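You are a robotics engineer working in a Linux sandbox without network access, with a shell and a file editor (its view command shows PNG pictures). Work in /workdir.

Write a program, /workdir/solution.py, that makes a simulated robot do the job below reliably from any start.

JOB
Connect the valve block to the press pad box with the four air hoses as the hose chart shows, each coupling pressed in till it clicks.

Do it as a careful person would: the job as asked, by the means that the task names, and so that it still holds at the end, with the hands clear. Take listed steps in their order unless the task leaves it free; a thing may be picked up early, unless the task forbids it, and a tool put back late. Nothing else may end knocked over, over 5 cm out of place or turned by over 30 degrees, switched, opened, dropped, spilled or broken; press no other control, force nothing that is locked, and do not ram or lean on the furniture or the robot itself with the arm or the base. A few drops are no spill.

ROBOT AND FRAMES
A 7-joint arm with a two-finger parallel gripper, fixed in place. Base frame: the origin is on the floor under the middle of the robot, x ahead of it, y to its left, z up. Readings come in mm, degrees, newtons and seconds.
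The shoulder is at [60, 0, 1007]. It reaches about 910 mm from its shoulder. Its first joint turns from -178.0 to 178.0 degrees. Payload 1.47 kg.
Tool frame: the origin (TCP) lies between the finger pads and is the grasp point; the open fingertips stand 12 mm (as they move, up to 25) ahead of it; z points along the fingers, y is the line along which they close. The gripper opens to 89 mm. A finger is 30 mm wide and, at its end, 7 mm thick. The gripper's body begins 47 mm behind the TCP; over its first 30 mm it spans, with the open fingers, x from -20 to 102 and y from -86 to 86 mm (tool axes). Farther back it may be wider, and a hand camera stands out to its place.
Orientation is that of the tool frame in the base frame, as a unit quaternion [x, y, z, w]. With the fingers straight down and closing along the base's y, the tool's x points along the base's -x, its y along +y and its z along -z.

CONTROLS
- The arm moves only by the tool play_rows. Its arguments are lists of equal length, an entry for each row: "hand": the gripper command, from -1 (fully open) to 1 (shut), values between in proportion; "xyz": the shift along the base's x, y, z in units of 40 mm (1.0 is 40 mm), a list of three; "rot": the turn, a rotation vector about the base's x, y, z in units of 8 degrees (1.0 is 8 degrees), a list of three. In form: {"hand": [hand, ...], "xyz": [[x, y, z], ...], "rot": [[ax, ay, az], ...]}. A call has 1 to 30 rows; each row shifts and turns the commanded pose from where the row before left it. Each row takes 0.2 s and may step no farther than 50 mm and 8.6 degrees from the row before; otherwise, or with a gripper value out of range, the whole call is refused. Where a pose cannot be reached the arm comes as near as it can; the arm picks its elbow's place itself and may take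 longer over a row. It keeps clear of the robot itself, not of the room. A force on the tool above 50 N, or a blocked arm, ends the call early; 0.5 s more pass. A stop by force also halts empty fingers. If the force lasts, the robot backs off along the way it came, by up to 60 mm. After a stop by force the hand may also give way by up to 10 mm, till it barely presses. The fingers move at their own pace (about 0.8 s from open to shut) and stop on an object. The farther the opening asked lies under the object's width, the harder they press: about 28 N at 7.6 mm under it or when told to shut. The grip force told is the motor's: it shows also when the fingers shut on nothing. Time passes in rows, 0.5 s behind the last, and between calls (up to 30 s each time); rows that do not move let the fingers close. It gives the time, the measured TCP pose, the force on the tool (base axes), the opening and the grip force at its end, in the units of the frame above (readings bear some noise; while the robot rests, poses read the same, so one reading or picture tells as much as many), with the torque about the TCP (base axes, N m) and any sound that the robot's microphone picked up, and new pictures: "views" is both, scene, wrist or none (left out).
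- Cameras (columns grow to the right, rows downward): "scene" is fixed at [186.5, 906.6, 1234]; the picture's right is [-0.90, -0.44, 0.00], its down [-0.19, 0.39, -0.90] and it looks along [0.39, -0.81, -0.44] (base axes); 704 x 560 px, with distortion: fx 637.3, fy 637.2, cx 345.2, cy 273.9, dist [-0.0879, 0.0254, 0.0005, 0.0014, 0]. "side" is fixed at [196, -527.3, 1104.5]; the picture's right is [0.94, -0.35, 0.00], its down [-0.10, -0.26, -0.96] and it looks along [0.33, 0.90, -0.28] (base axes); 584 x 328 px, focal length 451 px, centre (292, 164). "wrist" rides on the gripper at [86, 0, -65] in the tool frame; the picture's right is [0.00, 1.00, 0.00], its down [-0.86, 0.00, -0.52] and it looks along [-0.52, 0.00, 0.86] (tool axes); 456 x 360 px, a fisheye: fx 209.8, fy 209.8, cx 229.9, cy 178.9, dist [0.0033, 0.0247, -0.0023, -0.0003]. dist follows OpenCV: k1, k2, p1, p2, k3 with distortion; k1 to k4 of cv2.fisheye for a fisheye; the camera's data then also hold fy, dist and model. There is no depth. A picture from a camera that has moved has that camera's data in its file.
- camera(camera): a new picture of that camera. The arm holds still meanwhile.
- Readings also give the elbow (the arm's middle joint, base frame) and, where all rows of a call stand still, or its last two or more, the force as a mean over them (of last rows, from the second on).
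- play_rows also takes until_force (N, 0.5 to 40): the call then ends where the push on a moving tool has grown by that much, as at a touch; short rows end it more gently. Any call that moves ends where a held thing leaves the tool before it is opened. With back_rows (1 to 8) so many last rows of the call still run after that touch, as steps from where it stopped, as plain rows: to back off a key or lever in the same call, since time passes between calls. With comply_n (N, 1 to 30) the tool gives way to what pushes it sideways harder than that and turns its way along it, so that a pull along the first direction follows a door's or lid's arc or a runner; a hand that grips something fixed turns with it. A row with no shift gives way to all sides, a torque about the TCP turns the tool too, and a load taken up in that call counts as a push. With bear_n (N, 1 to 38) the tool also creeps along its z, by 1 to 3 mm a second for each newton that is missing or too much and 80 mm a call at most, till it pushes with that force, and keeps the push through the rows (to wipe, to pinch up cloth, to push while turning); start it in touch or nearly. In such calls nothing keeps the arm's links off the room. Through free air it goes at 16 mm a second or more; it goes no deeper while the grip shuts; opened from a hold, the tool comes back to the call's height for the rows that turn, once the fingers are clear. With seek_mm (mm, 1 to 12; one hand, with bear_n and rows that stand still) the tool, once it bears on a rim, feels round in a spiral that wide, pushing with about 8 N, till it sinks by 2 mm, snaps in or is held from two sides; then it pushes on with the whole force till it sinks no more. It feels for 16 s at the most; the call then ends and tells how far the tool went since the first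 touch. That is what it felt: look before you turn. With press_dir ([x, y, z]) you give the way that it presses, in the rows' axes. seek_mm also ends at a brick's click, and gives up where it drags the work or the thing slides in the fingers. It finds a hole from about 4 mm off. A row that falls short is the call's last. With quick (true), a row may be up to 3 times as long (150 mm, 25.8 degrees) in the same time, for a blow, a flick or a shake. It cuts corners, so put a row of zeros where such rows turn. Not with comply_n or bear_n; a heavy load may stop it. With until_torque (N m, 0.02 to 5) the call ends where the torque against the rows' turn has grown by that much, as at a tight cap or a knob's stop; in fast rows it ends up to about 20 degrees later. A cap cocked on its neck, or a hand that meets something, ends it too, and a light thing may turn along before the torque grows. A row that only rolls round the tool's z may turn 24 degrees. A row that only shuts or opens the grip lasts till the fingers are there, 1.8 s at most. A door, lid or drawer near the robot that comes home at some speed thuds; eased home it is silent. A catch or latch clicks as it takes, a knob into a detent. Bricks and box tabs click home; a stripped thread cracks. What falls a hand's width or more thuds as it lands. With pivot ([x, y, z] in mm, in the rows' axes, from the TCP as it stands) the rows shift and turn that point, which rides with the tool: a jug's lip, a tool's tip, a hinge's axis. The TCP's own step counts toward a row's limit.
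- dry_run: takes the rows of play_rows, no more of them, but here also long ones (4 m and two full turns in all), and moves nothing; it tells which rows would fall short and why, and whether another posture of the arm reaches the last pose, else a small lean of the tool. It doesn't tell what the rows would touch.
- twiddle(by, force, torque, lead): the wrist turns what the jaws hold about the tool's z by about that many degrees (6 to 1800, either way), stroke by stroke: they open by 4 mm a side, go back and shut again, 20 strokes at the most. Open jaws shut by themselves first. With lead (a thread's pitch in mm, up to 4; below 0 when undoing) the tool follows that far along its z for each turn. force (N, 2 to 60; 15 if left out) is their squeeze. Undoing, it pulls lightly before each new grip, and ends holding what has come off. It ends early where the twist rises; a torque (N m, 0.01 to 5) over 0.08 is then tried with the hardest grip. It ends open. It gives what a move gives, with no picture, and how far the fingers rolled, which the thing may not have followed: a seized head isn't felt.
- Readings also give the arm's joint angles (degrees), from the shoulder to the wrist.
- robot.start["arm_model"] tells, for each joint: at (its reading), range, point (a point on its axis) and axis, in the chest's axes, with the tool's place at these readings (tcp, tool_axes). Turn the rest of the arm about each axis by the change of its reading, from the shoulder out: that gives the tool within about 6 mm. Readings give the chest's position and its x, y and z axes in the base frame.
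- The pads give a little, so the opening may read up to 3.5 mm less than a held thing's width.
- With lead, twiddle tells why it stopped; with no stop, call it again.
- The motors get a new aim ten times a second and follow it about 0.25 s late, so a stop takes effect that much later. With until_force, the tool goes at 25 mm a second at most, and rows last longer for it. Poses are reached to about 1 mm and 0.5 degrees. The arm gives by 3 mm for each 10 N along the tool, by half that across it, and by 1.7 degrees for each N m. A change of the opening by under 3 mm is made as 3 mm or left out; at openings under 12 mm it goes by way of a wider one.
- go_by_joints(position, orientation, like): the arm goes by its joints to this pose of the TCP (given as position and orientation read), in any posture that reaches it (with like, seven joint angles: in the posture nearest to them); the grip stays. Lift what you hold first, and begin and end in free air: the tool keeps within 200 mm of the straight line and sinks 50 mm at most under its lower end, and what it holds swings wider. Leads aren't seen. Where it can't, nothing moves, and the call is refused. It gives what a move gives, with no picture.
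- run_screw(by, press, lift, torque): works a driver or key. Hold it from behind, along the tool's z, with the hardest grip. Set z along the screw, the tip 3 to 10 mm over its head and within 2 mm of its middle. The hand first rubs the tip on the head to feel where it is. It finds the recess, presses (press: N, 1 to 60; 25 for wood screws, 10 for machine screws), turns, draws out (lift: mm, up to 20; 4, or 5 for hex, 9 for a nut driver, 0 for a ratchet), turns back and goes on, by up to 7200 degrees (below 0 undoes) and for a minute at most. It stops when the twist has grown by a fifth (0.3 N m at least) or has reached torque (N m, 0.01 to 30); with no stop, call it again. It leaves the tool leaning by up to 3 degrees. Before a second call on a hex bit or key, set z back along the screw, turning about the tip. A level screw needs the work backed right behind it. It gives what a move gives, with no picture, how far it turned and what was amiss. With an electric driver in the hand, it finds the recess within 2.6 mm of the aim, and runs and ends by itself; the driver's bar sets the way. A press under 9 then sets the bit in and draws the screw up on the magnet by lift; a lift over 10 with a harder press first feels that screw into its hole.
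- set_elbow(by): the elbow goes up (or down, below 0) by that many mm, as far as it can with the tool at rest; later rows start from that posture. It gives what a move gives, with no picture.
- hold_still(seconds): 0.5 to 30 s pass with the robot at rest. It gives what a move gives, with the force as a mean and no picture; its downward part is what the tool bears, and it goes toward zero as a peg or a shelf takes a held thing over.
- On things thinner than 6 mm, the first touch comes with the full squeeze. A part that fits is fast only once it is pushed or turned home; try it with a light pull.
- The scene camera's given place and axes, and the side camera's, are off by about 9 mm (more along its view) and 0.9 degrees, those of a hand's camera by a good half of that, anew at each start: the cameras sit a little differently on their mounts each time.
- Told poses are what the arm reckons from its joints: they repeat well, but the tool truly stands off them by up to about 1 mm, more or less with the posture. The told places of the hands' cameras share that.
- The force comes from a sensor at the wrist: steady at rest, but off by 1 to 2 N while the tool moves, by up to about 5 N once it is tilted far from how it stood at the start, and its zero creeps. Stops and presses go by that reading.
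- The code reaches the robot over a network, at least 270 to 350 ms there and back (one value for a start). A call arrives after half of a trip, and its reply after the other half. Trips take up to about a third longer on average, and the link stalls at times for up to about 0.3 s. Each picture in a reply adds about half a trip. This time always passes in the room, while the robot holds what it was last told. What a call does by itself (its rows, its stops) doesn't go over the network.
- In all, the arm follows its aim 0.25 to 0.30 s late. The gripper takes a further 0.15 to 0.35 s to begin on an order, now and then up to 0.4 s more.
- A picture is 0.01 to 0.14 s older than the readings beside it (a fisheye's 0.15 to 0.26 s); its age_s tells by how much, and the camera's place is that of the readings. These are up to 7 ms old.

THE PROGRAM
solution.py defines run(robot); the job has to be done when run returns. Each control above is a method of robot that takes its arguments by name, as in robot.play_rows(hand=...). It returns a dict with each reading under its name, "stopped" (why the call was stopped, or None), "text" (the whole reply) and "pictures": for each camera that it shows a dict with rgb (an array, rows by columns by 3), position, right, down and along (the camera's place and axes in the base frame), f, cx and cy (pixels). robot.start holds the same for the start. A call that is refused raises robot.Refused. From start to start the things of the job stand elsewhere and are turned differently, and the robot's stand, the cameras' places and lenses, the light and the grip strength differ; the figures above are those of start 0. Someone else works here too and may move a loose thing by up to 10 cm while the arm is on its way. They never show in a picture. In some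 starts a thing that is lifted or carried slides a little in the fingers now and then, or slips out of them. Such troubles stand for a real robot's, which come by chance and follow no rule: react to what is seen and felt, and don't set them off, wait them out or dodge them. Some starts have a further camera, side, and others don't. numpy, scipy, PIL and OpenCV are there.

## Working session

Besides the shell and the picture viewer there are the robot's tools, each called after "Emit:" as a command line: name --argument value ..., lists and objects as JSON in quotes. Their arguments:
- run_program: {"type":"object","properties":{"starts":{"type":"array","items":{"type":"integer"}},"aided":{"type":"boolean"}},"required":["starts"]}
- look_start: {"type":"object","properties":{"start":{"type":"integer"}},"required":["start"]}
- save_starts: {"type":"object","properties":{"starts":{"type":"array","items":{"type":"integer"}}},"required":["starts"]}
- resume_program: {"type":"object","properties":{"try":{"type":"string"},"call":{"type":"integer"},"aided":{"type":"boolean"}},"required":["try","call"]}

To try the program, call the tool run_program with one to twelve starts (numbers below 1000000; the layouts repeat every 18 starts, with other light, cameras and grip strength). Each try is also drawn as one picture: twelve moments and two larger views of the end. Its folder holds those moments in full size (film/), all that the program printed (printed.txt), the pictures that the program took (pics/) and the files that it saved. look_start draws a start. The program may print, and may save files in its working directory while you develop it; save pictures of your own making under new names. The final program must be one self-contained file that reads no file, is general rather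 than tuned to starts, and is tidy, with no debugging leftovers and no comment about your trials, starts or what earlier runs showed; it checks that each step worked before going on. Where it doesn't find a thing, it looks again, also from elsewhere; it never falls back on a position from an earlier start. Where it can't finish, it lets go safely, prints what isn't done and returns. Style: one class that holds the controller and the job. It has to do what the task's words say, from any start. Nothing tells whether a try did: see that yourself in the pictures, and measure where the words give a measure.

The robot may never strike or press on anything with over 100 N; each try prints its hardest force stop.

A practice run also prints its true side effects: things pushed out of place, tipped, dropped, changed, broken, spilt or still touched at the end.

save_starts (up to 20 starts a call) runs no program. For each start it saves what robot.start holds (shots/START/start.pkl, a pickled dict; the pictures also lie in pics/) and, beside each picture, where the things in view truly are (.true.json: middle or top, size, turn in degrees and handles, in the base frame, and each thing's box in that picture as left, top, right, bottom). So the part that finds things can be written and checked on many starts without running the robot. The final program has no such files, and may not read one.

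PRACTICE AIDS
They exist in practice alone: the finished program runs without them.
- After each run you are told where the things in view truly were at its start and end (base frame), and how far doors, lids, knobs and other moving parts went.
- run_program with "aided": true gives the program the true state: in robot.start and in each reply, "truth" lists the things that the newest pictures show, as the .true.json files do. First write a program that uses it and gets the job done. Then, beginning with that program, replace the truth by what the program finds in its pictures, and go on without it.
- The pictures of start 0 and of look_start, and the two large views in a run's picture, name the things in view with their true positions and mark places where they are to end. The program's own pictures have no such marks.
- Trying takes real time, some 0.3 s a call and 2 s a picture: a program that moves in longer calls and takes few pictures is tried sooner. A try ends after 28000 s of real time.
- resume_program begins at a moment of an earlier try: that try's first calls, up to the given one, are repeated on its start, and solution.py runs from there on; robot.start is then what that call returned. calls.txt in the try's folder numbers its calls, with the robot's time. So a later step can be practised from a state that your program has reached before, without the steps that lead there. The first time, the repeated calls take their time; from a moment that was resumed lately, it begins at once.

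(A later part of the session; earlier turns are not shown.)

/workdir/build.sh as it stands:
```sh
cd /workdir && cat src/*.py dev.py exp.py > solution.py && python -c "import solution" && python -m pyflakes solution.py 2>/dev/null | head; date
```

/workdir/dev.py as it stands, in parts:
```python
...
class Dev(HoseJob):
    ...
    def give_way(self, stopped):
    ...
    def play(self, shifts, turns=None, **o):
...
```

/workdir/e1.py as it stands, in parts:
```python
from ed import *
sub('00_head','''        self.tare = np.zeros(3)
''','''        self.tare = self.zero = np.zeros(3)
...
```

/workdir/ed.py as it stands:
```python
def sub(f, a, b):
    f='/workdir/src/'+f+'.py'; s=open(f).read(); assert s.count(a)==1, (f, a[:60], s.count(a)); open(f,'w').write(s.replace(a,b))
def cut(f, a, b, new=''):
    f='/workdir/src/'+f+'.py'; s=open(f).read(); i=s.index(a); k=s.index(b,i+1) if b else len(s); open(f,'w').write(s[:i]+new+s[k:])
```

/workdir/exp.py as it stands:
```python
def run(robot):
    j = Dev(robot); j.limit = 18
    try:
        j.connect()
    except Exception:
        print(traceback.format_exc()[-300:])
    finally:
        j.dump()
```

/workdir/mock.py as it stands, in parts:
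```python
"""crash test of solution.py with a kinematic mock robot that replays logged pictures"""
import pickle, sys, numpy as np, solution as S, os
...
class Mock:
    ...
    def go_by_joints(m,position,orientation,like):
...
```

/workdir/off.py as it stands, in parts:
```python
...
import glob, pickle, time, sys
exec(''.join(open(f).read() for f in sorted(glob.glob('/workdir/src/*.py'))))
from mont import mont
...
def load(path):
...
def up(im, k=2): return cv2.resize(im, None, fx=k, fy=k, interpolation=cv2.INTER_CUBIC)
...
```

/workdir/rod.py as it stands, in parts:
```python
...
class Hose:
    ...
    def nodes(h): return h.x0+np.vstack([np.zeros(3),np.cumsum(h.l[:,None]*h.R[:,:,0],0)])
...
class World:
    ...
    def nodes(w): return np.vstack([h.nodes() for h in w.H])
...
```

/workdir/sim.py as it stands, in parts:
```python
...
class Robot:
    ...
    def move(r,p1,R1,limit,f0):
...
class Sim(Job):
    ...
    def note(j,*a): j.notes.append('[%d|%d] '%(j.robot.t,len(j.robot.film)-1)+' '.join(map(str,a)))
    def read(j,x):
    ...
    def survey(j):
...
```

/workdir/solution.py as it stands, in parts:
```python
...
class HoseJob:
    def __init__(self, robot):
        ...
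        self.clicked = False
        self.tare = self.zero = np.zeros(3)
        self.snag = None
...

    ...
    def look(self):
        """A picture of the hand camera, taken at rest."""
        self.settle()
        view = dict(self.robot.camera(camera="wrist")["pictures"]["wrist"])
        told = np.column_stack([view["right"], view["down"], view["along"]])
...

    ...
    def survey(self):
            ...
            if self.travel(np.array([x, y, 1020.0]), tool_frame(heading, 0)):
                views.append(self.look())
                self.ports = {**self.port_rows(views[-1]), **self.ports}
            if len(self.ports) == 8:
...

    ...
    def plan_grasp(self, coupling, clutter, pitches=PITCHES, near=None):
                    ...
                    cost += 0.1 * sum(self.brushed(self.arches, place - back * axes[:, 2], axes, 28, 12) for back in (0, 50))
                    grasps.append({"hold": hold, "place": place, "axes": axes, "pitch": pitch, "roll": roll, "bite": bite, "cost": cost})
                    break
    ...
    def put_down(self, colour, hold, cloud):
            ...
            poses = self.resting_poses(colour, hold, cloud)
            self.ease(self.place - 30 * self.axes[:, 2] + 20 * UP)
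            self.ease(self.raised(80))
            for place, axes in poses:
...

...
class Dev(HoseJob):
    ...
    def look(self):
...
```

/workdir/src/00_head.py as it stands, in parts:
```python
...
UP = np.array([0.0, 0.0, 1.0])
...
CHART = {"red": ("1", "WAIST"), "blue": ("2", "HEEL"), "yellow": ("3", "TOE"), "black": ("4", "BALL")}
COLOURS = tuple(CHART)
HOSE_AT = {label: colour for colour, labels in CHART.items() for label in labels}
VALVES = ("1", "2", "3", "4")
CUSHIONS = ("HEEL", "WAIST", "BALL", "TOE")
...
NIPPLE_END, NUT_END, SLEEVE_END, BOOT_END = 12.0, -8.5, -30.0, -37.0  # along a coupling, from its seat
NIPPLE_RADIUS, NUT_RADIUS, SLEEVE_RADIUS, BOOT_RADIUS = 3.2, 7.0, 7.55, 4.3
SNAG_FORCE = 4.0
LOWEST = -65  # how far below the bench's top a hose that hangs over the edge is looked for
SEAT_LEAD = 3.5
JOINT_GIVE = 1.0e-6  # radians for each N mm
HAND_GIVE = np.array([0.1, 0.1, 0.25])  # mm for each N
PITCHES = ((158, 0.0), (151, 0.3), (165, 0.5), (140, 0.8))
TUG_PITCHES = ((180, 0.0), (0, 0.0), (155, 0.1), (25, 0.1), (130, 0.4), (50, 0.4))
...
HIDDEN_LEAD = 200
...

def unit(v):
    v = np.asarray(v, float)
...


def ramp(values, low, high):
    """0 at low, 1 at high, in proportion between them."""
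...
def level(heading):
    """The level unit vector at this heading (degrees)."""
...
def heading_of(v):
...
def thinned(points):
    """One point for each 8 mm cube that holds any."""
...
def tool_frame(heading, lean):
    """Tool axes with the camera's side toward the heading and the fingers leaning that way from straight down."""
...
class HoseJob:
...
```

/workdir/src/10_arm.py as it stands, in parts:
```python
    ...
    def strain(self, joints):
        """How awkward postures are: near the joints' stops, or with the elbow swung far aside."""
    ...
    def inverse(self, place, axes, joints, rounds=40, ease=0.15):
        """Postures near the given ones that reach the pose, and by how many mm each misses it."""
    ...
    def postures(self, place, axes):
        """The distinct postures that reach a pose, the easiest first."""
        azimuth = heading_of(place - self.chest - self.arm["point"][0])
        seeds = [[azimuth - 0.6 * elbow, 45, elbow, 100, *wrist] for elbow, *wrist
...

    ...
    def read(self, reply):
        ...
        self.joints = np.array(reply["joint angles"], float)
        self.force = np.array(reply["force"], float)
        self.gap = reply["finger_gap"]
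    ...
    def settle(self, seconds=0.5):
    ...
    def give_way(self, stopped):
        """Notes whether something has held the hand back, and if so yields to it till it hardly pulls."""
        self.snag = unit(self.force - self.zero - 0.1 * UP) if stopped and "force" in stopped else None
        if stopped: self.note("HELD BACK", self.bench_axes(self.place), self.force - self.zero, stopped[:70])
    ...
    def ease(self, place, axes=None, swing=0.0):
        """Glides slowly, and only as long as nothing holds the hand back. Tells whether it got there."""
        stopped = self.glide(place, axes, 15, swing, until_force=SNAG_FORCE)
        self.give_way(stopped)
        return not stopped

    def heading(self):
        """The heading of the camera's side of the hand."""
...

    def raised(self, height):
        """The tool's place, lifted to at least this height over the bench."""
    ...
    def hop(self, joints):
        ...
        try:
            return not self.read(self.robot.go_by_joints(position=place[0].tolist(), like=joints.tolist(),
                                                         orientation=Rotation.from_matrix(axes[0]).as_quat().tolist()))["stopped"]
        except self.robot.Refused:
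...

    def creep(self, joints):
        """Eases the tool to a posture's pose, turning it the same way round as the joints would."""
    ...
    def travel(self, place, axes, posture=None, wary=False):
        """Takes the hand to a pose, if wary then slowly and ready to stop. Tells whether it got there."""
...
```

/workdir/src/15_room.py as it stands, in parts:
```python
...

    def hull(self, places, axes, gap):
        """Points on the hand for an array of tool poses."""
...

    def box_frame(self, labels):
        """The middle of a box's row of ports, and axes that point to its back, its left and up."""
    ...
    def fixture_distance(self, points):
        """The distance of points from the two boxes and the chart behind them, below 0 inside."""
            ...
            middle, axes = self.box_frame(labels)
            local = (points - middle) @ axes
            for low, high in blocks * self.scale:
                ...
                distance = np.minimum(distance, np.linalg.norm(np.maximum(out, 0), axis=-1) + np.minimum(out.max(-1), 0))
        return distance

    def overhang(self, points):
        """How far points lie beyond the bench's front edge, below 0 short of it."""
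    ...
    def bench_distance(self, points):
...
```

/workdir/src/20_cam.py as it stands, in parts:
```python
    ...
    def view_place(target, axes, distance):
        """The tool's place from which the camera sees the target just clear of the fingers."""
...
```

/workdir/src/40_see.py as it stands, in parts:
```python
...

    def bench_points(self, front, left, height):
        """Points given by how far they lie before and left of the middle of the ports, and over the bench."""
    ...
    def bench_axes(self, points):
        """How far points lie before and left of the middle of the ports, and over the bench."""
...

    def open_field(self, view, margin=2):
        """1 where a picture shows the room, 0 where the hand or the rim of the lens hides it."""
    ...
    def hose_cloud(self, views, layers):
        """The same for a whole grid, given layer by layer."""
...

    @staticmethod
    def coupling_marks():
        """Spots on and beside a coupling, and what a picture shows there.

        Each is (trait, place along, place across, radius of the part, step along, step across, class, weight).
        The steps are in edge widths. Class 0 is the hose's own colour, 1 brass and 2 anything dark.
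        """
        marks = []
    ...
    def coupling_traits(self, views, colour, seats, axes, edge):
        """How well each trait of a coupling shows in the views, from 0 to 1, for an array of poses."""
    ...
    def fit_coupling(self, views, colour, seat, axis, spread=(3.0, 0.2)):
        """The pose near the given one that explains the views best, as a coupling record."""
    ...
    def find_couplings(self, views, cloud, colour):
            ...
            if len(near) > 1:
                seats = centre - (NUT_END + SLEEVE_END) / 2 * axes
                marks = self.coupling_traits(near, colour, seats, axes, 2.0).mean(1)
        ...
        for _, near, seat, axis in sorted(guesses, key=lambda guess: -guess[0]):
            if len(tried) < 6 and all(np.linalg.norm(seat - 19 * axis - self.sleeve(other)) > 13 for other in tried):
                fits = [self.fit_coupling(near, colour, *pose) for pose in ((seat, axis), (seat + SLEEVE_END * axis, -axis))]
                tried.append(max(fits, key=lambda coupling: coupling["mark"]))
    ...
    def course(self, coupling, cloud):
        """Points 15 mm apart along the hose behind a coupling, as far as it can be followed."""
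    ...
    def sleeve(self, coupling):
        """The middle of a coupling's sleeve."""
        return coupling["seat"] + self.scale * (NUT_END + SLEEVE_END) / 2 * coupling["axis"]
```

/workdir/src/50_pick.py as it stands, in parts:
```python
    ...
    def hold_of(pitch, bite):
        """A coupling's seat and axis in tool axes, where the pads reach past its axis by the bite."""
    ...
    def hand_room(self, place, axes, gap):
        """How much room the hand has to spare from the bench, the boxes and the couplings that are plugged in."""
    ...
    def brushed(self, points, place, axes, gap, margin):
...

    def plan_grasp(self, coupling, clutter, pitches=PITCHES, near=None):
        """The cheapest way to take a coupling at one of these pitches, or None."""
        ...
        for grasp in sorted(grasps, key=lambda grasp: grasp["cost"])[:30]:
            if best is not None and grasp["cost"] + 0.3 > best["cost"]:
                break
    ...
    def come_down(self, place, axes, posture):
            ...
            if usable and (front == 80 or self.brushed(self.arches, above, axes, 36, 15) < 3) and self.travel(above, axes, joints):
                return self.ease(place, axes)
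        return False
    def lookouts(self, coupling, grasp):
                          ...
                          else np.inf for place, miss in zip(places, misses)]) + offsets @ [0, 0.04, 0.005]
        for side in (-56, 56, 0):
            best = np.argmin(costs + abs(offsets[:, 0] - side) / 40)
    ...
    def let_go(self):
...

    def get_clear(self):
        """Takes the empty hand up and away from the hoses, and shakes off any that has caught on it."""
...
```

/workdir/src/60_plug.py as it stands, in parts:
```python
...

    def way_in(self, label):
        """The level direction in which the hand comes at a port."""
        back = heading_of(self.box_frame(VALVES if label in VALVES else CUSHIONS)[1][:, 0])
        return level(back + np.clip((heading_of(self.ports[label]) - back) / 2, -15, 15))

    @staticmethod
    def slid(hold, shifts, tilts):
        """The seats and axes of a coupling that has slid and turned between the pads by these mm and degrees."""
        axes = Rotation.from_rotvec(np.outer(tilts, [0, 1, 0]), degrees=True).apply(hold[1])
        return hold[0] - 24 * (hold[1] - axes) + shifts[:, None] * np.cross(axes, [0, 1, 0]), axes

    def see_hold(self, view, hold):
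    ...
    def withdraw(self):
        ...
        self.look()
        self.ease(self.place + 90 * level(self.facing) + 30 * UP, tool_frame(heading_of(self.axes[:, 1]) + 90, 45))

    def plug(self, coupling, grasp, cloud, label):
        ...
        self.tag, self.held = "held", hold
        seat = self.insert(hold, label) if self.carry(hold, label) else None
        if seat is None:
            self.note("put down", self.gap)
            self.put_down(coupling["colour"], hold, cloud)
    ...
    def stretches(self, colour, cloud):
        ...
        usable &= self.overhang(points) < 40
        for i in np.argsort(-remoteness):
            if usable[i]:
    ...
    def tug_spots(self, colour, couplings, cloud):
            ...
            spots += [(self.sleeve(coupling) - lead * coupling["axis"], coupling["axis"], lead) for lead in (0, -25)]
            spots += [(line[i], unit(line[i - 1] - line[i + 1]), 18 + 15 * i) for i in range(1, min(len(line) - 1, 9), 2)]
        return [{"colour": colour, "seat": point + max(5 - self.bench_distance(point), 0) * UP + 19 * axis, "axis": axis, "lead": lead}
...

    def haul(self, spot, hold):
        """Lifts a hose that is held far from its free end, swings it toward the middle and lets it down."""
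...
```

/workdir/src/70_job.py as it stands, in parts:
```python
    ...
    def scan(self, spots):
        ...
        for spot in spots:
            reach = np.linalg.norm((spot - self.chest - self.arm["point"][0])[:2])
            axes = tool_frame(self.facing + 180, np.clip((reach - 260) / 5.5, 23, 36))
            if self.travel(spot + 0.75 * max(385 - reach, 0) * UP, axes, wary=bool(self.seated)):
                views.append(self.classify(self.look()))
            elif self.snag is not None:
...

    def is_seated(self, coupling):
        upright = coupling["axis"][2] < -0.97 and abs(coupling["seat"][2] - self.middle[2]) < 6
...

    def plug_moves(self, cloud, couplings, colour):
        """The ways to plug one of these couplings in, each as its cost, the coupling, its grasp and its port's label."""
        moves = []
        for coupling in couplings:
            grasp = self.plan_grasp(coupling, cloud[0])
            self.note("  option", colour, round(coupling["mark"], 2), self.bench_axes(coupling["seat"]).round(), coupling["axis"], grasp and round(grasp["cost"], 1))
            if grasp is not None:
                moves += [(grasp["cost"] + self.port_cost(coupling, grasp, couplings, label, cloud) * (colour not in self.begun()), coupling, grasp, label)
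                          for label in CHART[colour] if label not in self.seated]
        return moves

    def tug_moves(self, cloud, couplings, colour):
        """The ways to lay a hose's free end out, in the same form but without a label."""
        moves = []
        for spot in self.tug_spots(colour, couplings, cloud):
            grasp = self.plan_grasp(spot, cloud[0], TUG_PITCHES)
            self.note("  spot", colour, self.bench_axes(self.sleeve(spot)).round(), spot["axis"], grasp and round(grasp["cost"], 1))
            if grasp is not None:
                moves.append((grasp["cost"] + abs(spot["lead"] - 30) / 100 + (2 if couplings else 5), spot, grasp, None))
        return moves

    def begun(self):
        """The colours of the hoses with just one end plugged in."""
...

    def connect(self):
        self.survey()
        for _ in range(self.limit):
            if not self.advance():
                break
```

View /workdir/v/a.png

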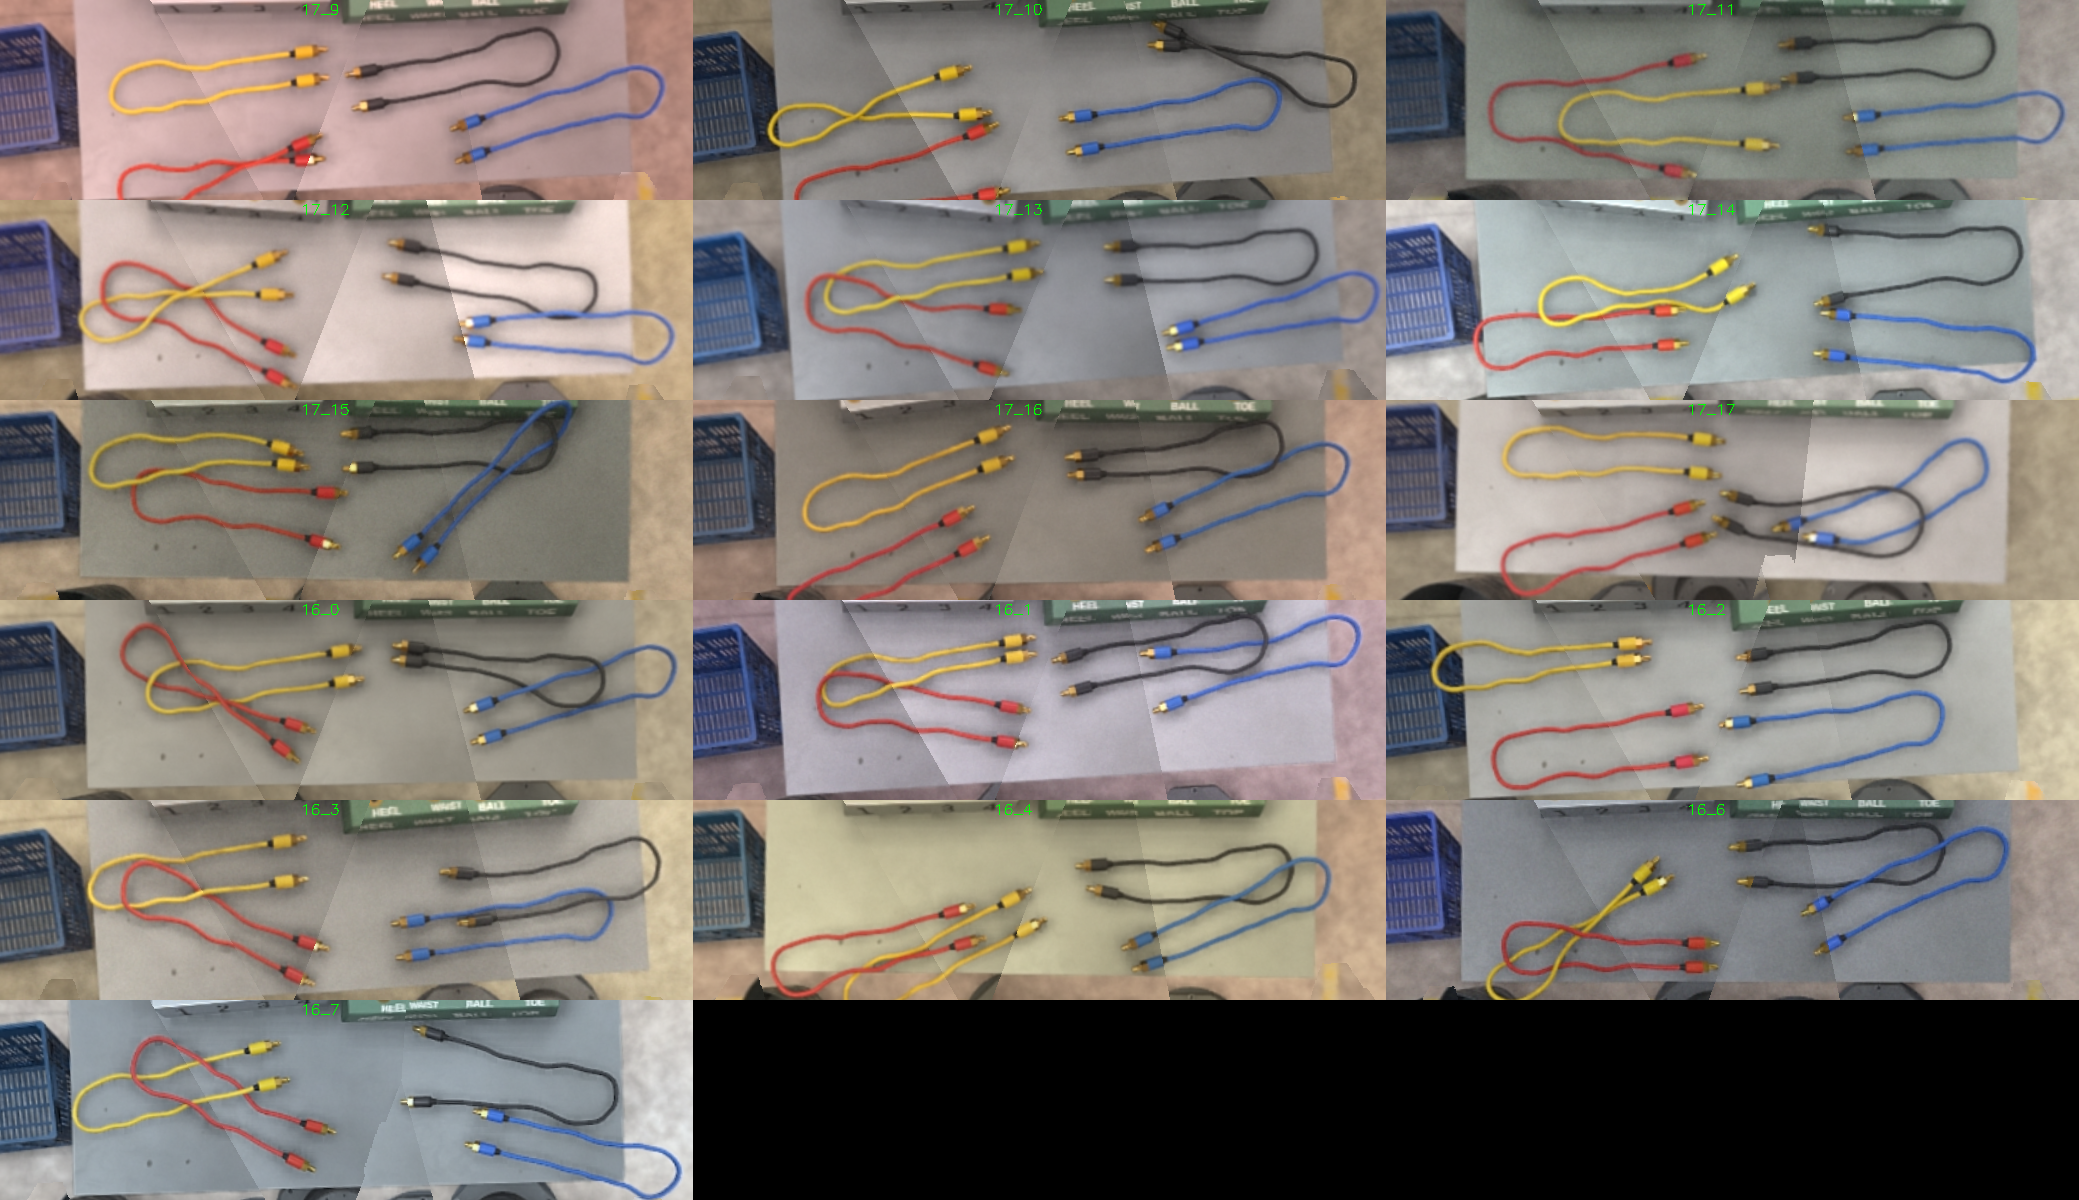

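```bash
cd /workdir && python - <<'EOF'
from ed import *
sub('10_arm','''        self.give_way(stopped)
        return not stopped
''','''        self.give_way(stopped)
        if not stopped and np.linalg.norm(self.place - place) > 6: self.note("SHORT", self.bench_axes(self.place), self.place - place, self.joints)
        return not stopped and np.linalg.norm(self.place - place) < 6
''')
sub('10_arm','''    def raised(self''','''    def from_shoulder(self, place):
        return (place - self.chest - self.arm["point"][0])[:2]

    def easy_lean(self, place, most):
        """How far the fingers can lean away from the robot at this place without folding the arm up."""
        return np.clip((np.linalg.norm(self.from_shoulder(place)) - 260) / 5.5, 23, most)

    def raised(self''')
sub('10_arm','heading_of(place - self.chest - self.arm["point"][0])','heading_of(self.from_shoulder(place))')
sub('70_job','''            reach = np.linalg.norm((spot - self.chest - self.arm["point"][0])[:2])
            axes = tool_frame(self.facing + 180, np.clip((reach - 260) / 5.5, 23, 36))
            if self.travel(spot + 0.75 * max(385 - reach, 0) * UP, axes, wary=bool(self.seated)):
''','''            place = spot + 0.75 * max(385 - np.linalg.norm(self.from_shoulder(spot)), 0) * UP
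            if self.travel(place, tool_frame(self.facing + 180, self.easy_lean(spot, 36)), wary=bool(self.seated)):
''')
sub('60_plug','''        self.ease(self.place + 90 * level(self.facing) + 30 * UP, tool_frame(heading_of(self.axes[:, 1]) + 90, 45))
''','''        place = self.place + 90 * level(self.facing) + 30 * UP
        self.ease(place, tool_frame(self.heading(), self.easy_lean(place, 35) + 10))
''')
cut('60_plug','''    def way_in(''','''    @staticmethod
    def slid''','''    def way_in(self, label):
        """The level direction in which the hand comes at a port: from the front, as far as the forearm can roll."""
        back = heading_of(self.box_frame(box_of(label))[1][:, 0])
        straight = heading_of(self.from_shoulder(self.ports[label]))
        heading = back + np.clip((straight - back) / 2, -15, 15)
        if abs(self.joints[4]) > 130:
            side = np.sign(self.joints[4])
            heading = np.clip(straight + side * max(side * (heading - straight), 10), back - 25, back + 25)
        return level(heading)

''')
import re
for f in ('60_plug',):
    s=open(f'src/{f}.py').read().replace('VALVES if label in VALVES else CUSHIONS','box_of(label)'); open(f'src/{f}.py','w').write(s)
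sub('00_head','''def unit(v):''','''def box_of(label):
    return VALVES if label in VALVES else CUSHIONS


def unit(v):''')
sub('50_pick','''    @staticmethod
    def hand_pose(''','''    @staticmethod
    def bite_of(hold):
        """How far the pads reach past the axis of a coupling that they hold."""
        return (np.array([-16, 0, 25]) - hold[0]) @ np.cross([0, 1, 0], hold[1]) + 32 * hold[1][2]

    @staticmethod
    def hand_pose(''')
sub('50_pick','''(np.array([-16, 0, 25]) - hold[0]) @ np.cross([0, 1, 0], hold[1]) + 32 * hold[1][2]''','''([16, 0, 25] - hold[0]) @ np.cross([0, 1, 0], hold[1])''')
sub('60_plug','''if self.carry(hold, label) else None''','''if self.bite_of(hold) > 3.5 and self.carry(hold, label) else None''')
sub('60_plug','''self.note("put down", self.gap)''','''self.note("put down", self.gap, round(self.bite_of(hold), 1))''')
sub('60_plug','range(1, min(len(line) - 1, 9), 2)','range(1, min(len(line) - 1, 19), 2)')
EOF
python - <<'EOF'
import sys; sys.path.insert(0,'/workdir')
from off import *
print([HoseJob.bite_of(HoseJob.hold_of(p,b)).round(2) for p,b in((158,6.7),(140,4),(165,11))])
for k in range(9,18):
    L=pickle.load(open(f'/workdir/runs/017_start{k}/log.pkl','rb'))['log']
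    print(k,[HoseJob.bite_of(v['hold']).round(1) for v,u in zip(L[1:],L) if v['tag']=='held' and u['tag']!='held'])
EOF
```

```text
[6.7, 4.0, 11.0]
9 [6.8, 10.9, 6.8, 8.3, 6.7, 8.9, 8.1, 10.4]
10 [6.7, 11.4, 7.1, 11.0, 7.5, 10.8, 7.0, 8.6]
11 [6.8, 9.2, 7.1, 11.3, 5.5, 10.7, 6.2, 8.9]
12 [6.4, 8.9, 6.9, 6.4, 6.4, 11.0, 8.5, 8.3]
13 [6.9, 6.0, 6.6, 10.9, 11.2, 10.7, 5.1, 8.2]
14 [6.0, 7.3, 6.3, 11.3, 6.8, 11.2, 7.1, 7.9]
15 [7.4, 6.9, 10.5, 6.7, 6.8, 5.7, 7.0, 6.8, 10.8]
16 [6.1, 11.4, 6.7, 6.6, 7.3, 8.8, 7.0, 10.7]
17 [6.3, 9.2, 6.9, 3.0, 3.7, 6.7, 6.4, 6.7, 11.1]
```

```bash
cd /workdir && python - <<'EOF'
from ed import *
s=open('src/70_job.py').read(); s=s[:s.index('    def connect(self):')]+'''    def connect(self):
        """Plugs the hoses in, move by move. After a mishap it lets go and starts afresh, but only a few times."""
        mishaps = 0
        self.survey()
        for _ in range(self.limit):
            try:
                if not self.advance():
                    return
            except (RuntimeError, self.robot.Refused) as mishap:
                print(f"A move failed: {mishap}")
                self.let_down()
                mishaps += 1
                if mishaps > 2:
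                    break
        self.get_clear()

    def report(self):
        """Prints what is not done."""
        for label, colour in HOSE_AT.items():
            if label not in self.seated:
                print(f"Not done: the {colour} hose is not plugged into port {label}.")
            elif not self.seated[label]:
                print(f"Not sure: the {colour} hose stands in port {label}, but no click was heard.")
        if sum(self.seated.values()) == len(HOSE_AT):
            print("All four hoses are connected, and each coupling has clicked.")

    def work(self):
        try:
            self.connect()
        except (RuntimeError, self.robot.Refused) as mishap:
            print(f"Stopped: {mishap}")
        self.report()


def run(robot):
    HoseJob(robot).work()
'''
open('src/70_job.py','w').write(s)
sub('50_pick','''    def get_clear(self''','''    def let_down(self):
        """Lowers whatever the fingers hold till it is just above the bench or meets something, and lets go."""
        if self.hand == 1:
            self.ease(np.r_[self.place[:2], self.bench + 40])
            self.let_go()

    def get_clear(self''')
sub('00_head','SNAG_FORCE = 4.0\n','SNAG_FORCE = 4.0\nMOST_MOVES = 40\n')
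EOF
sed -i 's/j.connect()/j.work()/' exp.py
cat > order.py <<'EOF'
"""which of two overlapping hoses first: how the other one fares"""
from sim import *
def cross(w,a,b):
    A,B=w.H[a].nodes(),w.H[b].nodes(); out=[]
    for i in range(M):
        for k in range(M):
            m=np.array([A[i+1,:2]-A[i,:2],B[k,:2]-B[k+1,:2]]).T
            if abs(np.linalg.det(m))>1e-6:
                s,t=np.linalg.solve(m,B[k,:2]-A[i,:2])
                if 0<=s<1 and 0<=t<1: out.append((A[i]+s*(A[i+1]-A[i])-B[k]-t*(B[k+1]-B[k]))[2]>0)
    return sum(out),len(out)-sum(out)
def job2(a):
    seed,k=a; r=Robot(seed); o=(k+2)%4; over,under=cross(r.w,k,o)
    if not over+under: return None
    class J(Sim):
        def move_cost(j,m): return Sim.move_cost(j,m)+99*(m[1]['colour']!=COLOURS[k])
    j=J(r); j.limit=2; X0=r.w.H[o].nodes()
    try: j.connect()
    except Exception: pass
    X=r.w.H[o].nodes(); e=r.w.edge
    return seed,k,over,under,len(j.seated),np.linalg.norm(X-X0,axis=1).mean(),(-X[:,0]>e).mean(),X[[0,-1],2].min(),(-X[[0,-1],0]).min(),X[:,2].max()
if __name__=='__main__':
    from multiprocessing import Pool
    with Pool(2) as P: R=np.array([x for x in P.map(job2,[(s,k) for s in range(100,170) for k in range(4)],1) if x],float)
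    np.save('/tmp/order.npy',R)
    for nm,m in (('front',R[:,1]<2),('rear',R[:,1]>1)):
        for kind,q in (('top',R[:,3]==0),('woven',R[:,2]*R[:,3]>0),('bottom',R[:,2]==0)):
            x=R[m&q]; print(nm,kind,len(x),'done %.2f moved %.0f beyond>.3: %d hang: %d behind: %d fell: %d'%((x[:,4]==2).mean(),x[:,5].mean(),(x[:,6]>.3).sum(),(x[:,7]<-40).sum(),(x[:,8]<35).sum(),(x[:,9]<-50).sum()))
EOF
(python order.py > /tmp/o.txt 2>&1 &); python sv.py d_67 0:1500 | cut -c1-260 | sed -n 7,12p; python sv.py d_55 0:1500 | cut -c1-260 | sed -n 5,5p;  python sv.py d_37 0:1500 | cut -c1-200 | sed -n '3p;6p;8p'
```

```text
#702; pick blue 0.9 [ 186 -124 7.2] [-0.4 0.9 0. ] 158 0 6.7 0.5 0.0 28 0.0; =blue HEEL True
#865; tug 33 [ -17 -106 94] [-0. -0.5 -0.9] 155 75 2.9; gap 8.0 [ 0.2 -1.2 0.7]; HB@897 [ 5.7 -103 111] [ 2.1 -2.7 -5.5] ; HB@900 [ 6.5 -97 106] [ 2.4 -4.9 -2.3] ; HB@902 [ 4.4 -102 95] [ 1.5 -0. 7.2] ; =blue tug True
#942; tug 63 [-17 -90 118 ] [ 0. -0.6 -0.8] 155 75 3.3; gap 8.0 [0. 0. 0.]; HB@973 [ 5.3 -88 135] [ 1.1 -2.7 -4.9] ; HB@976 [ 6.9 -80 129] [ 1.5 -4.3 -3. ] ; HB@978 [ 5.5 -85 117] [1.1 1.5 5.6] ; =blue tug True
#1019; refused [ 29 -5.2 -2. 157 35 -37 -55]; tug 93 [-18 -72 142] [ 0.1 -0.5 -0.8] 155 75 3.0; gap 0.0 [-1.6 -0.3 0.7]; =blue tug False
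#1137; tug 93 [-39 -73 135] [-0.2 -0.5 -0.8] 155 45 1.9; wiggled [ 0. 0. 12] [-2.3 -0.1 2.3]; gap 13 [0. 0. 0.]; HB@1165 [-10 -74 169] [-2.7 0.8 -4.3] ; HB@1168 [ -3.3 -61 162] [ 0.8 -1.3 4.1] ; HB@1170 [ -4.3 -63 159] [ 1.4 -1.1 6.7] ; =blue tug True
#1209; tug 123 [-15 -58 167 ] [ 0.1 -0.5 -0.8] 155 90 2.2; gap 0.0 [-0.8 0.1 0.3]; =blue tug False
#561; HB@595 [ 45 -153 116] [1.2 0.3 0.4] ; HB@596 [ 62 -166 107] [ 5.2 -1.4 0.5] ; no views 3 1; not there None; =black BALL False
#284; pick blue 0.9 [ 154 -179 7.3] [0.1 1. 0. ] 158 0 6.7 0.6 2.0 24 2.2; gap 17 [0. 0. 0.]; =blue 2 False
#548; pick blue 0.9 [ 156 -178 7.3] [0.1 1. 0. ] 158 0 6.7 0.6 2.0 20 0.0; gap 18 [0. 0. 0.]; =blue 2 False
#778; pick black 0.9 [ 103 -186 6. ] [-0.8 -0.5 -0.3] 158 345 11 2.1 0.0 28 0.0; HB@809 [ 75 -193 90] [-3.7 -2.3 0.1] ; =black 4 False
```

```bash
cd /workdir && python sv.py d_67 702 770 780 790 800 865 897 n7
```

```text
(no output)
```

View /workdir/v/a.png

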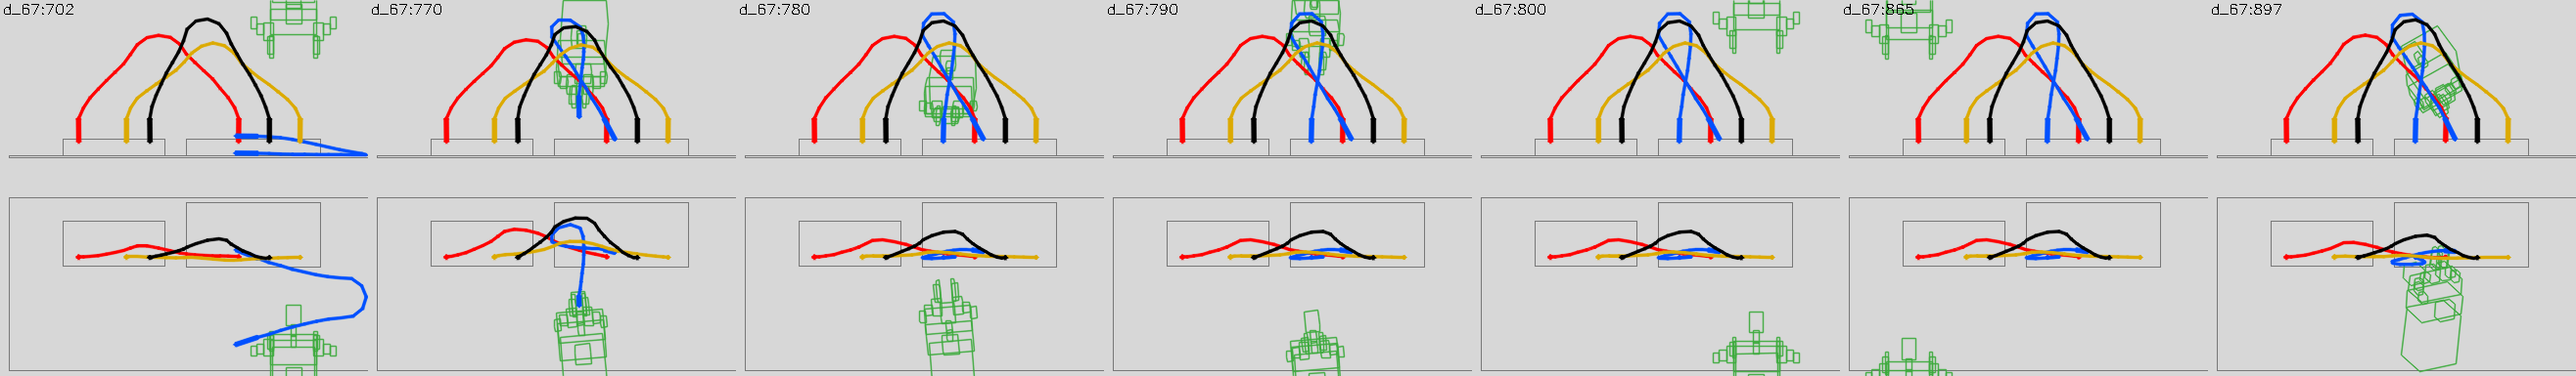

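```bash
cd /workdir && python - <<'EOF'
from ed import *
sub('60_plug','''            self.ease(self.place - 30 * self.axes[:, 2] + 20 * UP)
''','''            if not self.ease(self.place - 30 * self.axes[:, 2] + 20 * UP):
                self.ease(self.place - 100 * self.axes @ hold[1] + 20 * UP)
''')
sub('60_plug','''        self.look()
        self.tare''','''        self.settle()
        self.tare''')
sub('60_plug','''        self.let_go()
        self.look()
''','''        self.let_go()
''')
sub('00_head','self.tare = self.zero = np.zeros(3)','self.tare = np.zeros(3)')
s=open('src/10_arm.py').read().replace('self.force - self.zero','self.force'); open('src/10_arm.py','w').write(s)
EOF
cat > final.py <<'EOF'
"""builds the clean solution.py from src"""
import glob,re,sys
s=''.join(open(f).read() for f in sorted(glob.glob('/workdir/src/*.py')))
s=''.join(l for l in s.splitlines(True) if not re.search(r'self\.note\(|self\.tag\b|self\.held\b',l))
s=s.replace('self.limit','MOST_MOVES').replace(' "pitch": pitch, "roll": roll, "bite": bite,','')
compile(s,'solution','exec'); open(sys.argv[1] if len(sys.argv)>1 else '/workdir/solution.py','w').write(s)
print(s.count('\n'),'lines')
for i,l in enumerate(s.splitlines()):
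    if len(l)>120: print(l)
EOF
python final.py /tmp/final.py; python -m pyflakes /tmp/final.py 2>&1 | head
```

```text
1395 lines
# The same for a hose whose free end is out of sight, taken 250 mm from its port, so that this end swings in over the bench.
        tilt = (Rotation.from_rotvec(-swing) * Rotation.from_matrix(np.eye(3) if axes is None else axes @ self.axes.T)).as_rotvec()
                                                         orientation=Rotation.from_matrix(axes[0]).as_quat().tolist()))["stopped"]
                distance = np.minimum(distance, np.linalg.norm(np.maximum(out, 0), axis=-1) + np.minimum(out.max(-1), 0))
            traits = self.coupling_traits(views, HOSE_AT[labels[i]], guesses[:, i], np.tile(-UP, (len(guesses), 1)), 1.6)
        return (points - np.r_[self.middle[:2], self.bench]) @ np.array([level(self.facing), level(self.facing - 90), UP]).T
        glint = ramp(value / (cv2.medianBlur(view["rgb"][..., 0], 21) / self.grey[0] + 1e-3), 1.08, 1.2) * ramp(value, 1.05, 1.15)
        glint *= ramp(cv2.blur(yellow, (9, 9)), 0.04, 0.12) * np.maximum(ramp(tint, 0.04, 0.12), ramp(view["rgb"][..., 0], 225, 245))
        ground = cv2.morphologyEx(np.minimum(cv2.blur(value, (3, 3)), 1), cv2.MORPH_CLOSE, np.ones((size, size), np.uint8))
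                fits = [self.fit_coupling(near, colour, *pose) for pose in ((seat, axis), (seat + SLEEVE_END * axis, -axis))]
                    cost += 0.12 * max(8.5 - bite, 0) ** 2 + 1.5 * (1 + axes[2, 2]) + 0.03 * self.brushed(clutter, place, axes, 28, 4)
                    cost += 0.1 * sum(self.brushed(self.arches, place - back * axes[:, 2], axes, 28, 12) for back in (0, 50))
            usable = miss[0] < 1 and self.strain(joints[0]) < self.strain(posture) + 1.5 and self.hand_room(above, axes, 36) > 25
            if usable and (front == 80 or self.brushed(self.arches, above, axes, 36, 15) < 3) and self.travel(above, axes, joints):
        axes, offsets = grasp["axes"], np.array(list(itertools.product(range(-84, 85, 14), range(165, 300, 20), (0, 40))))
        places = np.array([self.view_place(self.sleeve(coupling), axes, distance) + axes @ [-lower, side, 0] for side, distance, lower in offsets])
        costs = np.array([0.3 * self.brushed(self.arches, place, axes, 36, 10) if miss < 1 and self.hand_room(place, axes, 36) > 15
        self.play([give @ levers + HAND_GIVE * excess + shift, np.zeros(3)], [np.degrees(give @ pivots[0]), np.zeros(3)])
                spot, axis = self.bench_points(front, left - side * aside, height), unit(level(self.facing - side * turn) - UP)
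            if not (self.holds_coupling() and any(self.ease(*self.hand_pose(guess, over + more * UP, -UP, way)) for more in (0, 8))):
        mine = (cloud[1] == COLOURS.index(colour)) & (np.linalg.norm(np.cross(cloud[0] - seat, axis), axis=1) < (999 if anchors else 14))
        usable = (height > -15) & (height < 160) & (self.fixture_distance(points) > 15) & (abs(left) < 340) & (remoteness > 50)
        spots = [] if couplings else [(*stretch, HIDDEN_LEAD + 30 * i) for i, stretch in zip(range(6), self.stretches(colour, cloud))]
            spots += [(line[i], unit(line[i - 1] - line[i + 1]), 18 + 15 * i) for i in range(1, min(len(line) - 1, 19), 2)]
        return [{"colour": colour, "seat": point + max(5 - self.bench_distance(point), 0) * UP + 19 * axis, "axis": axis, "lead": lead}
        cloud = self.hose_cloud(views, (self.bench_points(*np.mgrid[-140:330:4, -520:520:4], height) for height in range(LOWEST, 290, 4)))
        points = cloud[0][np.isin(cloud[1], done) & (abs(left) < 330) & (height > 25) & (self.fixture_distance(cloud[0]) > 20)]
        self.arches = thinned(np.vstack([points] + [self.ports[label] + np.outer(range(30, 110, 8), UP) for label in self.seated]))
        """The ways to plug one of these couplings in, each as its cost, the coupling, its grasp and its port's label."""
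                moves += [(grasp["cost"] + self.port_cost(coupling, grasp, couplings, label, cloud) * (colour not in self.begun()), coupling, grasp, label)
                moves.append((grasp["cost"] + abs(spot["lead"] - 30) / 100 + (2 if couplings else 5), spot, grasp, None))
python3.13: No module named pyflakes
```

```bash
cd /workdir && python - <<'EOF'
from ed import *
sub('00_head','''# The same for a hose whose free end is out of sight, taken 250 mm from its port, so that this end swings in over the bench.''','''# The same for a hose that hangs over the edge and is taken 250 mm from its port: its end swings in over the bench.''')
sub('10_arm','''        tilt = (Rotation.from_rotvec(-swing) * Rotation.from_matrix(np.eye(3) if axes is None else axes @ self.axes.T)).as_rotvec()
''','''        turn = Rotation.from_matrix(np.eye(3) if axes is None else axes @ self.axes.T)
        tilt = (Rotation.from_rotvec(-swing) * turn).as_rotvec()
''')
cut('10_arm','''        try:
            return not self.read(self.robot.go_by''','''    def creep(''','''        orientation = Rotation.from_matrix(axes[0]).as_quat().tolist()
        try:
            reply = self.robot.go_by_joints(position=place[0].tolist(), orientation=orientation, like=joints.tolist())
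        except self.robot.Refused:
            self.note("refused", joints)
            return False
        return not self.read(reply)["stopped"]

''')
cut('50_pick','''    @staticmethod
    def block_distance''','''    @staticmethod
    def hold_of''','')
sub('15_room','''    def hull(self''','''    @staticmethod
    def block_distance(points, blocks):
        """The distance of points from the nearest of some blocks, below 0 inside."""
        out = np.maximum(blocks.min(1) - points[..., None, :], points[..., None, :] - blocks.max(1))
        return (np.linalg.norm(np.maximum(out, 0), axis=-1) + np.minimum(out.max(-1), 0)).min(-1)

    def hull(self''')
cut('15_room','''            local = (points - middle) @ axes''','''        return distance''','''            distance = np.minimum(distance, self.block_distance((points - middle) @ axes, blocks * self.scale))
''')
cut('40_see','''    def bench_points(''','''    def open_field''','')
sub('15_room','''    def box_frame(''','''    def bench_frame(self):
        """The point of the bench under the middle of the ports, and axes that point to its front, its left and up."""
        return np.r_[self.middle[:2], self.bench], np.column_stack([level(self.facing), level(self.facing - 90), UP])

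    def bench_points(self, front, left, height):
        """Points given by how far they lie before and left of the middle of the ports, and over the bench."""
        origin, axes = self.bench_frame()
        return origin + np.stack(np.broadcast_arrays(front, left, height), -1) @ axes.T

    def bench_axes(self, points):
        """How far points lie before and left of the middle of the ports, and over the bench."""
        origin, axes = self.bench_frame()
        return (points - origin) @ axes

    def box_frame(''')
sub('30_ports','''            traits = self.coupling_traits(views, HOSE_AT[labels[i]], guesses[:, i], np.tile(-UP, (len(guesses), 1)), 1.6)
''','''            upright = np.tile(-UP, (len(guesses), 1))
            traits = self.coupling_traits(views, HOSE_AT[labels[i]], guesses[:, i], upright, 1.6)
''')
cut('40_see','''        glint = ramp(value /''','''        green = ''','''        around = cv2.medianBlur(view["rgb"][..., 0], 21) / self.grey[0] + 1e-3
        glint = ramp(value / around, 1.08, 1.2) * ramp(value, 1.05, 1.15) * ramp(cv2.blur(yellow, (9, 9)), 0.04, 0.12)
        glint *= np.maximum(ramp(tint, 0.04, 0.12), ramp(view["rgb"][..., 0], 225, 245))
''')
sub('40_see','''        ground = cv2.morphologyEx(np.minimum(cv2.blur(value, (3, 3)), 1), cv2.MORPH_CLOSE, np.ones((size, size), np.uint8))
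''','''        smooth = np.minimum(cv2.blur(value, (3, 3)), 1)
        ground = cv2.morphologyEx(smooth, cv2.MORPH_CLOSE, np.ones((size, size), np.uint8))
''')
sub('40_see','''                fits = [self.fit_coupling(near, colour, *pose) for pose in ((seat, axis), (seat + SLEEVE_END * axis, -axis))]
''','''                either_way = (seat, axis), (seat + SLEEVE_END * axis, -axis)
                fits = [self.fit_coupling(near, colour, *pose) for pose in either_way]
''')
cut('50_pick','''    def plan_grasp(''','''            if best is not None and''','''    def grasps(self, coupling, clutter, pitches, near):
        """The hand's poses on a coupling that leave it room, each with the deepest bite and with its cost."""
        seat, axis = coupling["seat"], coupling["axis"]
        clutter = thinned(clutter[np.linalg.norm(clutter - self.sleeve(coupling), axis=1) > 35])
        down = -UP if abs(axis[2]) < 0.9 else -level(self.facing)
        for (pitch, cost), roll in itertools.product(pitches, (0, -8, 8, *range(15, 360, 15))):
            way = Rotation.from_rotvec(roll * axis, degrees=True).apply(down)
            for bite in (11, 8.5, 6.7, 5.2, 4):
                hold = self.hold_of(pitch, bite)
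                place, axes = self.hand_pose(hold, seat, axis, way)
                if axes[2, 2] > -0.15 or near is not None and Rotation.from_matrix(axes @ near.T).magnitude() > 0.6:
                    break
                if self.hand_room(place, axes, 21) > 0.5:
                    hooks = sum(self.brushed(self.arches, place - back * axes[:, 2], axes, 28, 12) for back in (0, 50))
                    cost += 0.12 * max(8.5 - bite, 0) ** 2 + 1.5 * (1 + axes[2, 2])
                    cost += 0.03 * self.brushed(clutter, place, axes, 28, 4) + 0.1 * hooks
                    yield {"hold": hold, "place": place, "axes": axes, "pitch": pitch, "roll": roll, "bite": bite, "cost": cost}
                    break

    def plan_grasp(self, coupling, clutter, pitches=PITCHES, near=None):
        """The cheapest grasp that the arm reaches, or None. With near, only those close to these tool axes count."""
        best = None
        for grasp in sorted(self.grasps(coupling, clutter, pitches, near), key=lambda grasp: grasp["cost"])[:30]:
''')
cut('50_pick','''            usable = miss[0] < 1''','''                return self.ease(place, axes)''','''            easy = miss[0] < 1 and self.strain(joints[0]) < self.strain(posture) + 1.5
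            free = front == 80 or self.brushed(self.arches, above, axes, 36, 15) < 3
            if easy and free and self.hand_room(above, axes, 36) > 25 and self.travel(above, axes, joints):
''')
cut('50_pick','''        axes, offsets = grasp["axes"]''','''        for side in (-56''','''        axes, sleeve = grasp["axes"], self.sleeve(coupling)
        offsets = np.array(list(itertools.product(range(-84, 85, 14), range(165, 300, 20), (0, 40))))
        places = np.array([self.view_place(sleeve, axes, distance) + axes @ [-lower, side, 0]
                           for side, distance, lower in offsets])
        _, misses = self.inverse(places, axes, [grasp["posture"]] * len(places), 15, 0)
        costs = offsets @ [0, 0.04, 0.005] + [0.3 * self.brushed(self.arches, place, axes, 36, 10) for place in places]
        costs[(misses > 1) | [self.hand_room(place, axes, 36) < 15 for place in places]] = np.inf
''')
sub('60_plug','''        self.play([give @ levers + HAND_GIVE * excess + shift, np.zeros(3)], [np.degrees(give @ pivots[0]), np.zeros(3)])
''','''        self.play([give @ levers + HAND_GIVE * excess + shift, np.zeros(3)],
                  [np.degrees(give @ pivots[0]), np.zeros(3)])
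''')
sub('60_plug','''                spot, axis = self.bench_points(front, left - side * aside, height), unit(level(self.facing - side * turn) - UP)
''','''                spot = self.bench_points(front, left - side * aside, height)
                axis = unit(level(self.facing - side * turn) - UP)
''')
sub('60_plug','''            if not (self.holds_coupling() and any(self.ease(*self.hand_pose(guess, over + more * UP, -UP, way)) for more in (0, 8))):
''','''            poses = [self.hand_pose(guess, over + more * UP, -UP, way) for more in (0, 8)]
            if not (self.holds_coupling() and any(self.ease(*pose) for pose in poses)):
''')
sub('60_plug','''        mine = (cloud[1] == COLOURS.index(colour)) & (np.linalg.norm(np.cross(cloud[0] - seat, axis), axis=1) < (999 if anchors else 14))
''','''        mine = cloud[1] == COLOURS.index(colour)
        if not anchors:
            mine &= np.linalg.norm(np.cross(cloud[0] - seat, axis), axis=1) < 14
''')
cut('60_plug','''        usable = (height > -15)''','''        for i in np.argsort(-rem''','''        usable = (height > -15) & (height < 160) & (abs(left) < 340) & (remoteness > 50)
        usable &= (self.fixture_distance(points) > 15) & (self.overhang(points) < 40)
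''')
cut('60_plug','''        spots = [] if couplings''','''    def haul(''','''        stretches = [] if couplings else itertools.islice(self.stretches(colour, cloud), 6)
        spots = [(*stretch, HIDDEN_LEAD + 30 * i) for i, stretch in enumerate(stretches)]
        for coupling in couplings:
            line = self.course(coupling, cloud)[:20]
            spots += [(self.sleeve(coupling) - lead * coupling["axis"], coupling["axis"], lead) for lead in (0, -25)]
            spots += [(line[i], unit(line[i - 1] - line[i + 1]), 18 + 15 * i) for i in range(1, len(line) - 1, 2)]
        for point, axis, lead in spots:
            seat = point + max(5 - self.bench_distance(point), 0) * UP - SLEEVE_MIDDLE * axis
            yield {"colour": colour, "seat": seat, "axis": axis, "lead": lead}

''')
sub('00_head','NIPPLE_RADIUS, NUT_RADIUS, S','SLEEVE_MIDDLE = (NUT_END + SLEEVE_END) / 2\nNIPPLE_RADIUS, NUT_RADIUS, S')
sub('40_see','centre - (NUT_END + SLEEVE_END) / 2 * axes','centre - SLEEVE_MIDDLE * axes')
sub('40_see','self.scale * (NUT_END + SLEEVE_END) / 2 *','self.scale * SLEEVE_MIDDLE *')
sub('40_see','''            if len(tried) < 6 and all(np.linalg.norm(seat - 19 * axis - self.sleeve(other)) > 13 for other in tried):
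''','''            centre = seat + SLEEVE_MIDDLE * axis
            if len(tried) < 6 and all(np.linalg.norm(centre - self.sleeve(other)) > 13 for other in tried):
''')
sub('70_job','''        cloud = self.hose_cloud(views, (self.bench_points(*np.mgrid[-140:330:4, -520:520:4], height) for height in range(LOWEST, 290, 4)))
''','''        grid = np.mgrid[-140:330:4, -520:520:4]
        cloud = self.hose_cloud(views, (self.bench_points(*grid, height) for height in range(LOWEST, 290, 4)))
''')
cut('70_job','''        points = cloud[0][np.isin''','''    def is_seated''','''        aloft = (abs(left) < 330) & (height > 25) & (self.fixture_distance(cloud[0]) > 20)
        points = cloud[0][np.isin(cloud[1], done) & aloft]
        points = points[cKDTree(points).query_ball_point(points, 7.0, return_length=True) > 6]
        stems = [self.ports[label] + np.outer(range(30, 110, 8), UP) for label in self.seated]
        self.arches = thinned(np.vstack([points, *stems]))

''')
cut('70_job','''    def plug_moves(''','''    def begun(''','''    def plug_moves(self, cloud, couplings, colour):
        """The ways to plug one of these couplings in, each as its cost, the coupling, its grasp and a port's label."""
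        labels = [label for label in CHART[colour] if label not in self.seated]
        for coupling in couplings:
            grasp = self.plan_grasp(coupling, cloud[0])
            self.note("  option", colour, round(coupling["mark"], 2), self.bench_axes(coupling["seat"]).round(), coupling["axis"], grasp and round(grasp["cost"], 1))
            for label in labels if grasp else ():
                cost = self.port_cost(coupling, grasp, couplings, label, cloud) if len(labels) > 1 else 0
                yield grasp["cost"] + cost, coupling, grasp, label

    def tug_moves(self, cloud, couplings, colour):
        """The ways to lay a hose's free end out, in the same form but without a label."""
        for spot in self.tug_spots(colour, couplings, cloud):
            grasp = self.plan_grasp(spot, cloud[0], TUG_PITCHES)
            self.note("  spot", colour, self.bench_axes(self.sleeve(spot)).round(), spot["axis"], grasp and round(grasp["cost"], 1))
            if grasp:
                yield grasp["cost"] + abs(spot["lead"] - 30) / 100 + (2 if couplings else 5), spot, grasp, None

''')
EOF
python final.py /tmp/final.py; sh build.sh && N=450 python mock.py 2>&1 | tail -12; cat /tmp/o.txt
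```

```text
1418 lines
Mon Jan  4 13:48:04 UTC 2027
1 clicked 3 true; TOE TOE 3 WAIST 1! tug tug tug tug tug 233
mock: enough
```

```bash
cd /workdir && for i in $(seq 57); do pgrep -f order.py >/dev/null || break; sleep 10; done; cat /tmp/o.txt
```

```text
front top 21 done 0.90 moved 3 beyond>.3: 3 hang: 0 behind: 2 fell: 0
front woven 41 done 0.95 moved 142 beyond>.3: 1 hang: 1 behind: 17 fell: 0
front bottom 25 done 0.92 moved 82 beyond>.3: 1 hang: 0 behind: 10 fell: 0
rear top 25 done 0.96 moved 2 beyond>.3: 0 hang: 0 behind: 0 fell: 0
rear woven 41 done 0.93 moved 114 beyond>.3: 1 hang: 0 behind: 3 fell: 0
rear bottom 21 done 0.95 moved 63 beyond>.3: 1 hang: 0 behind: 4 fell: 0
```

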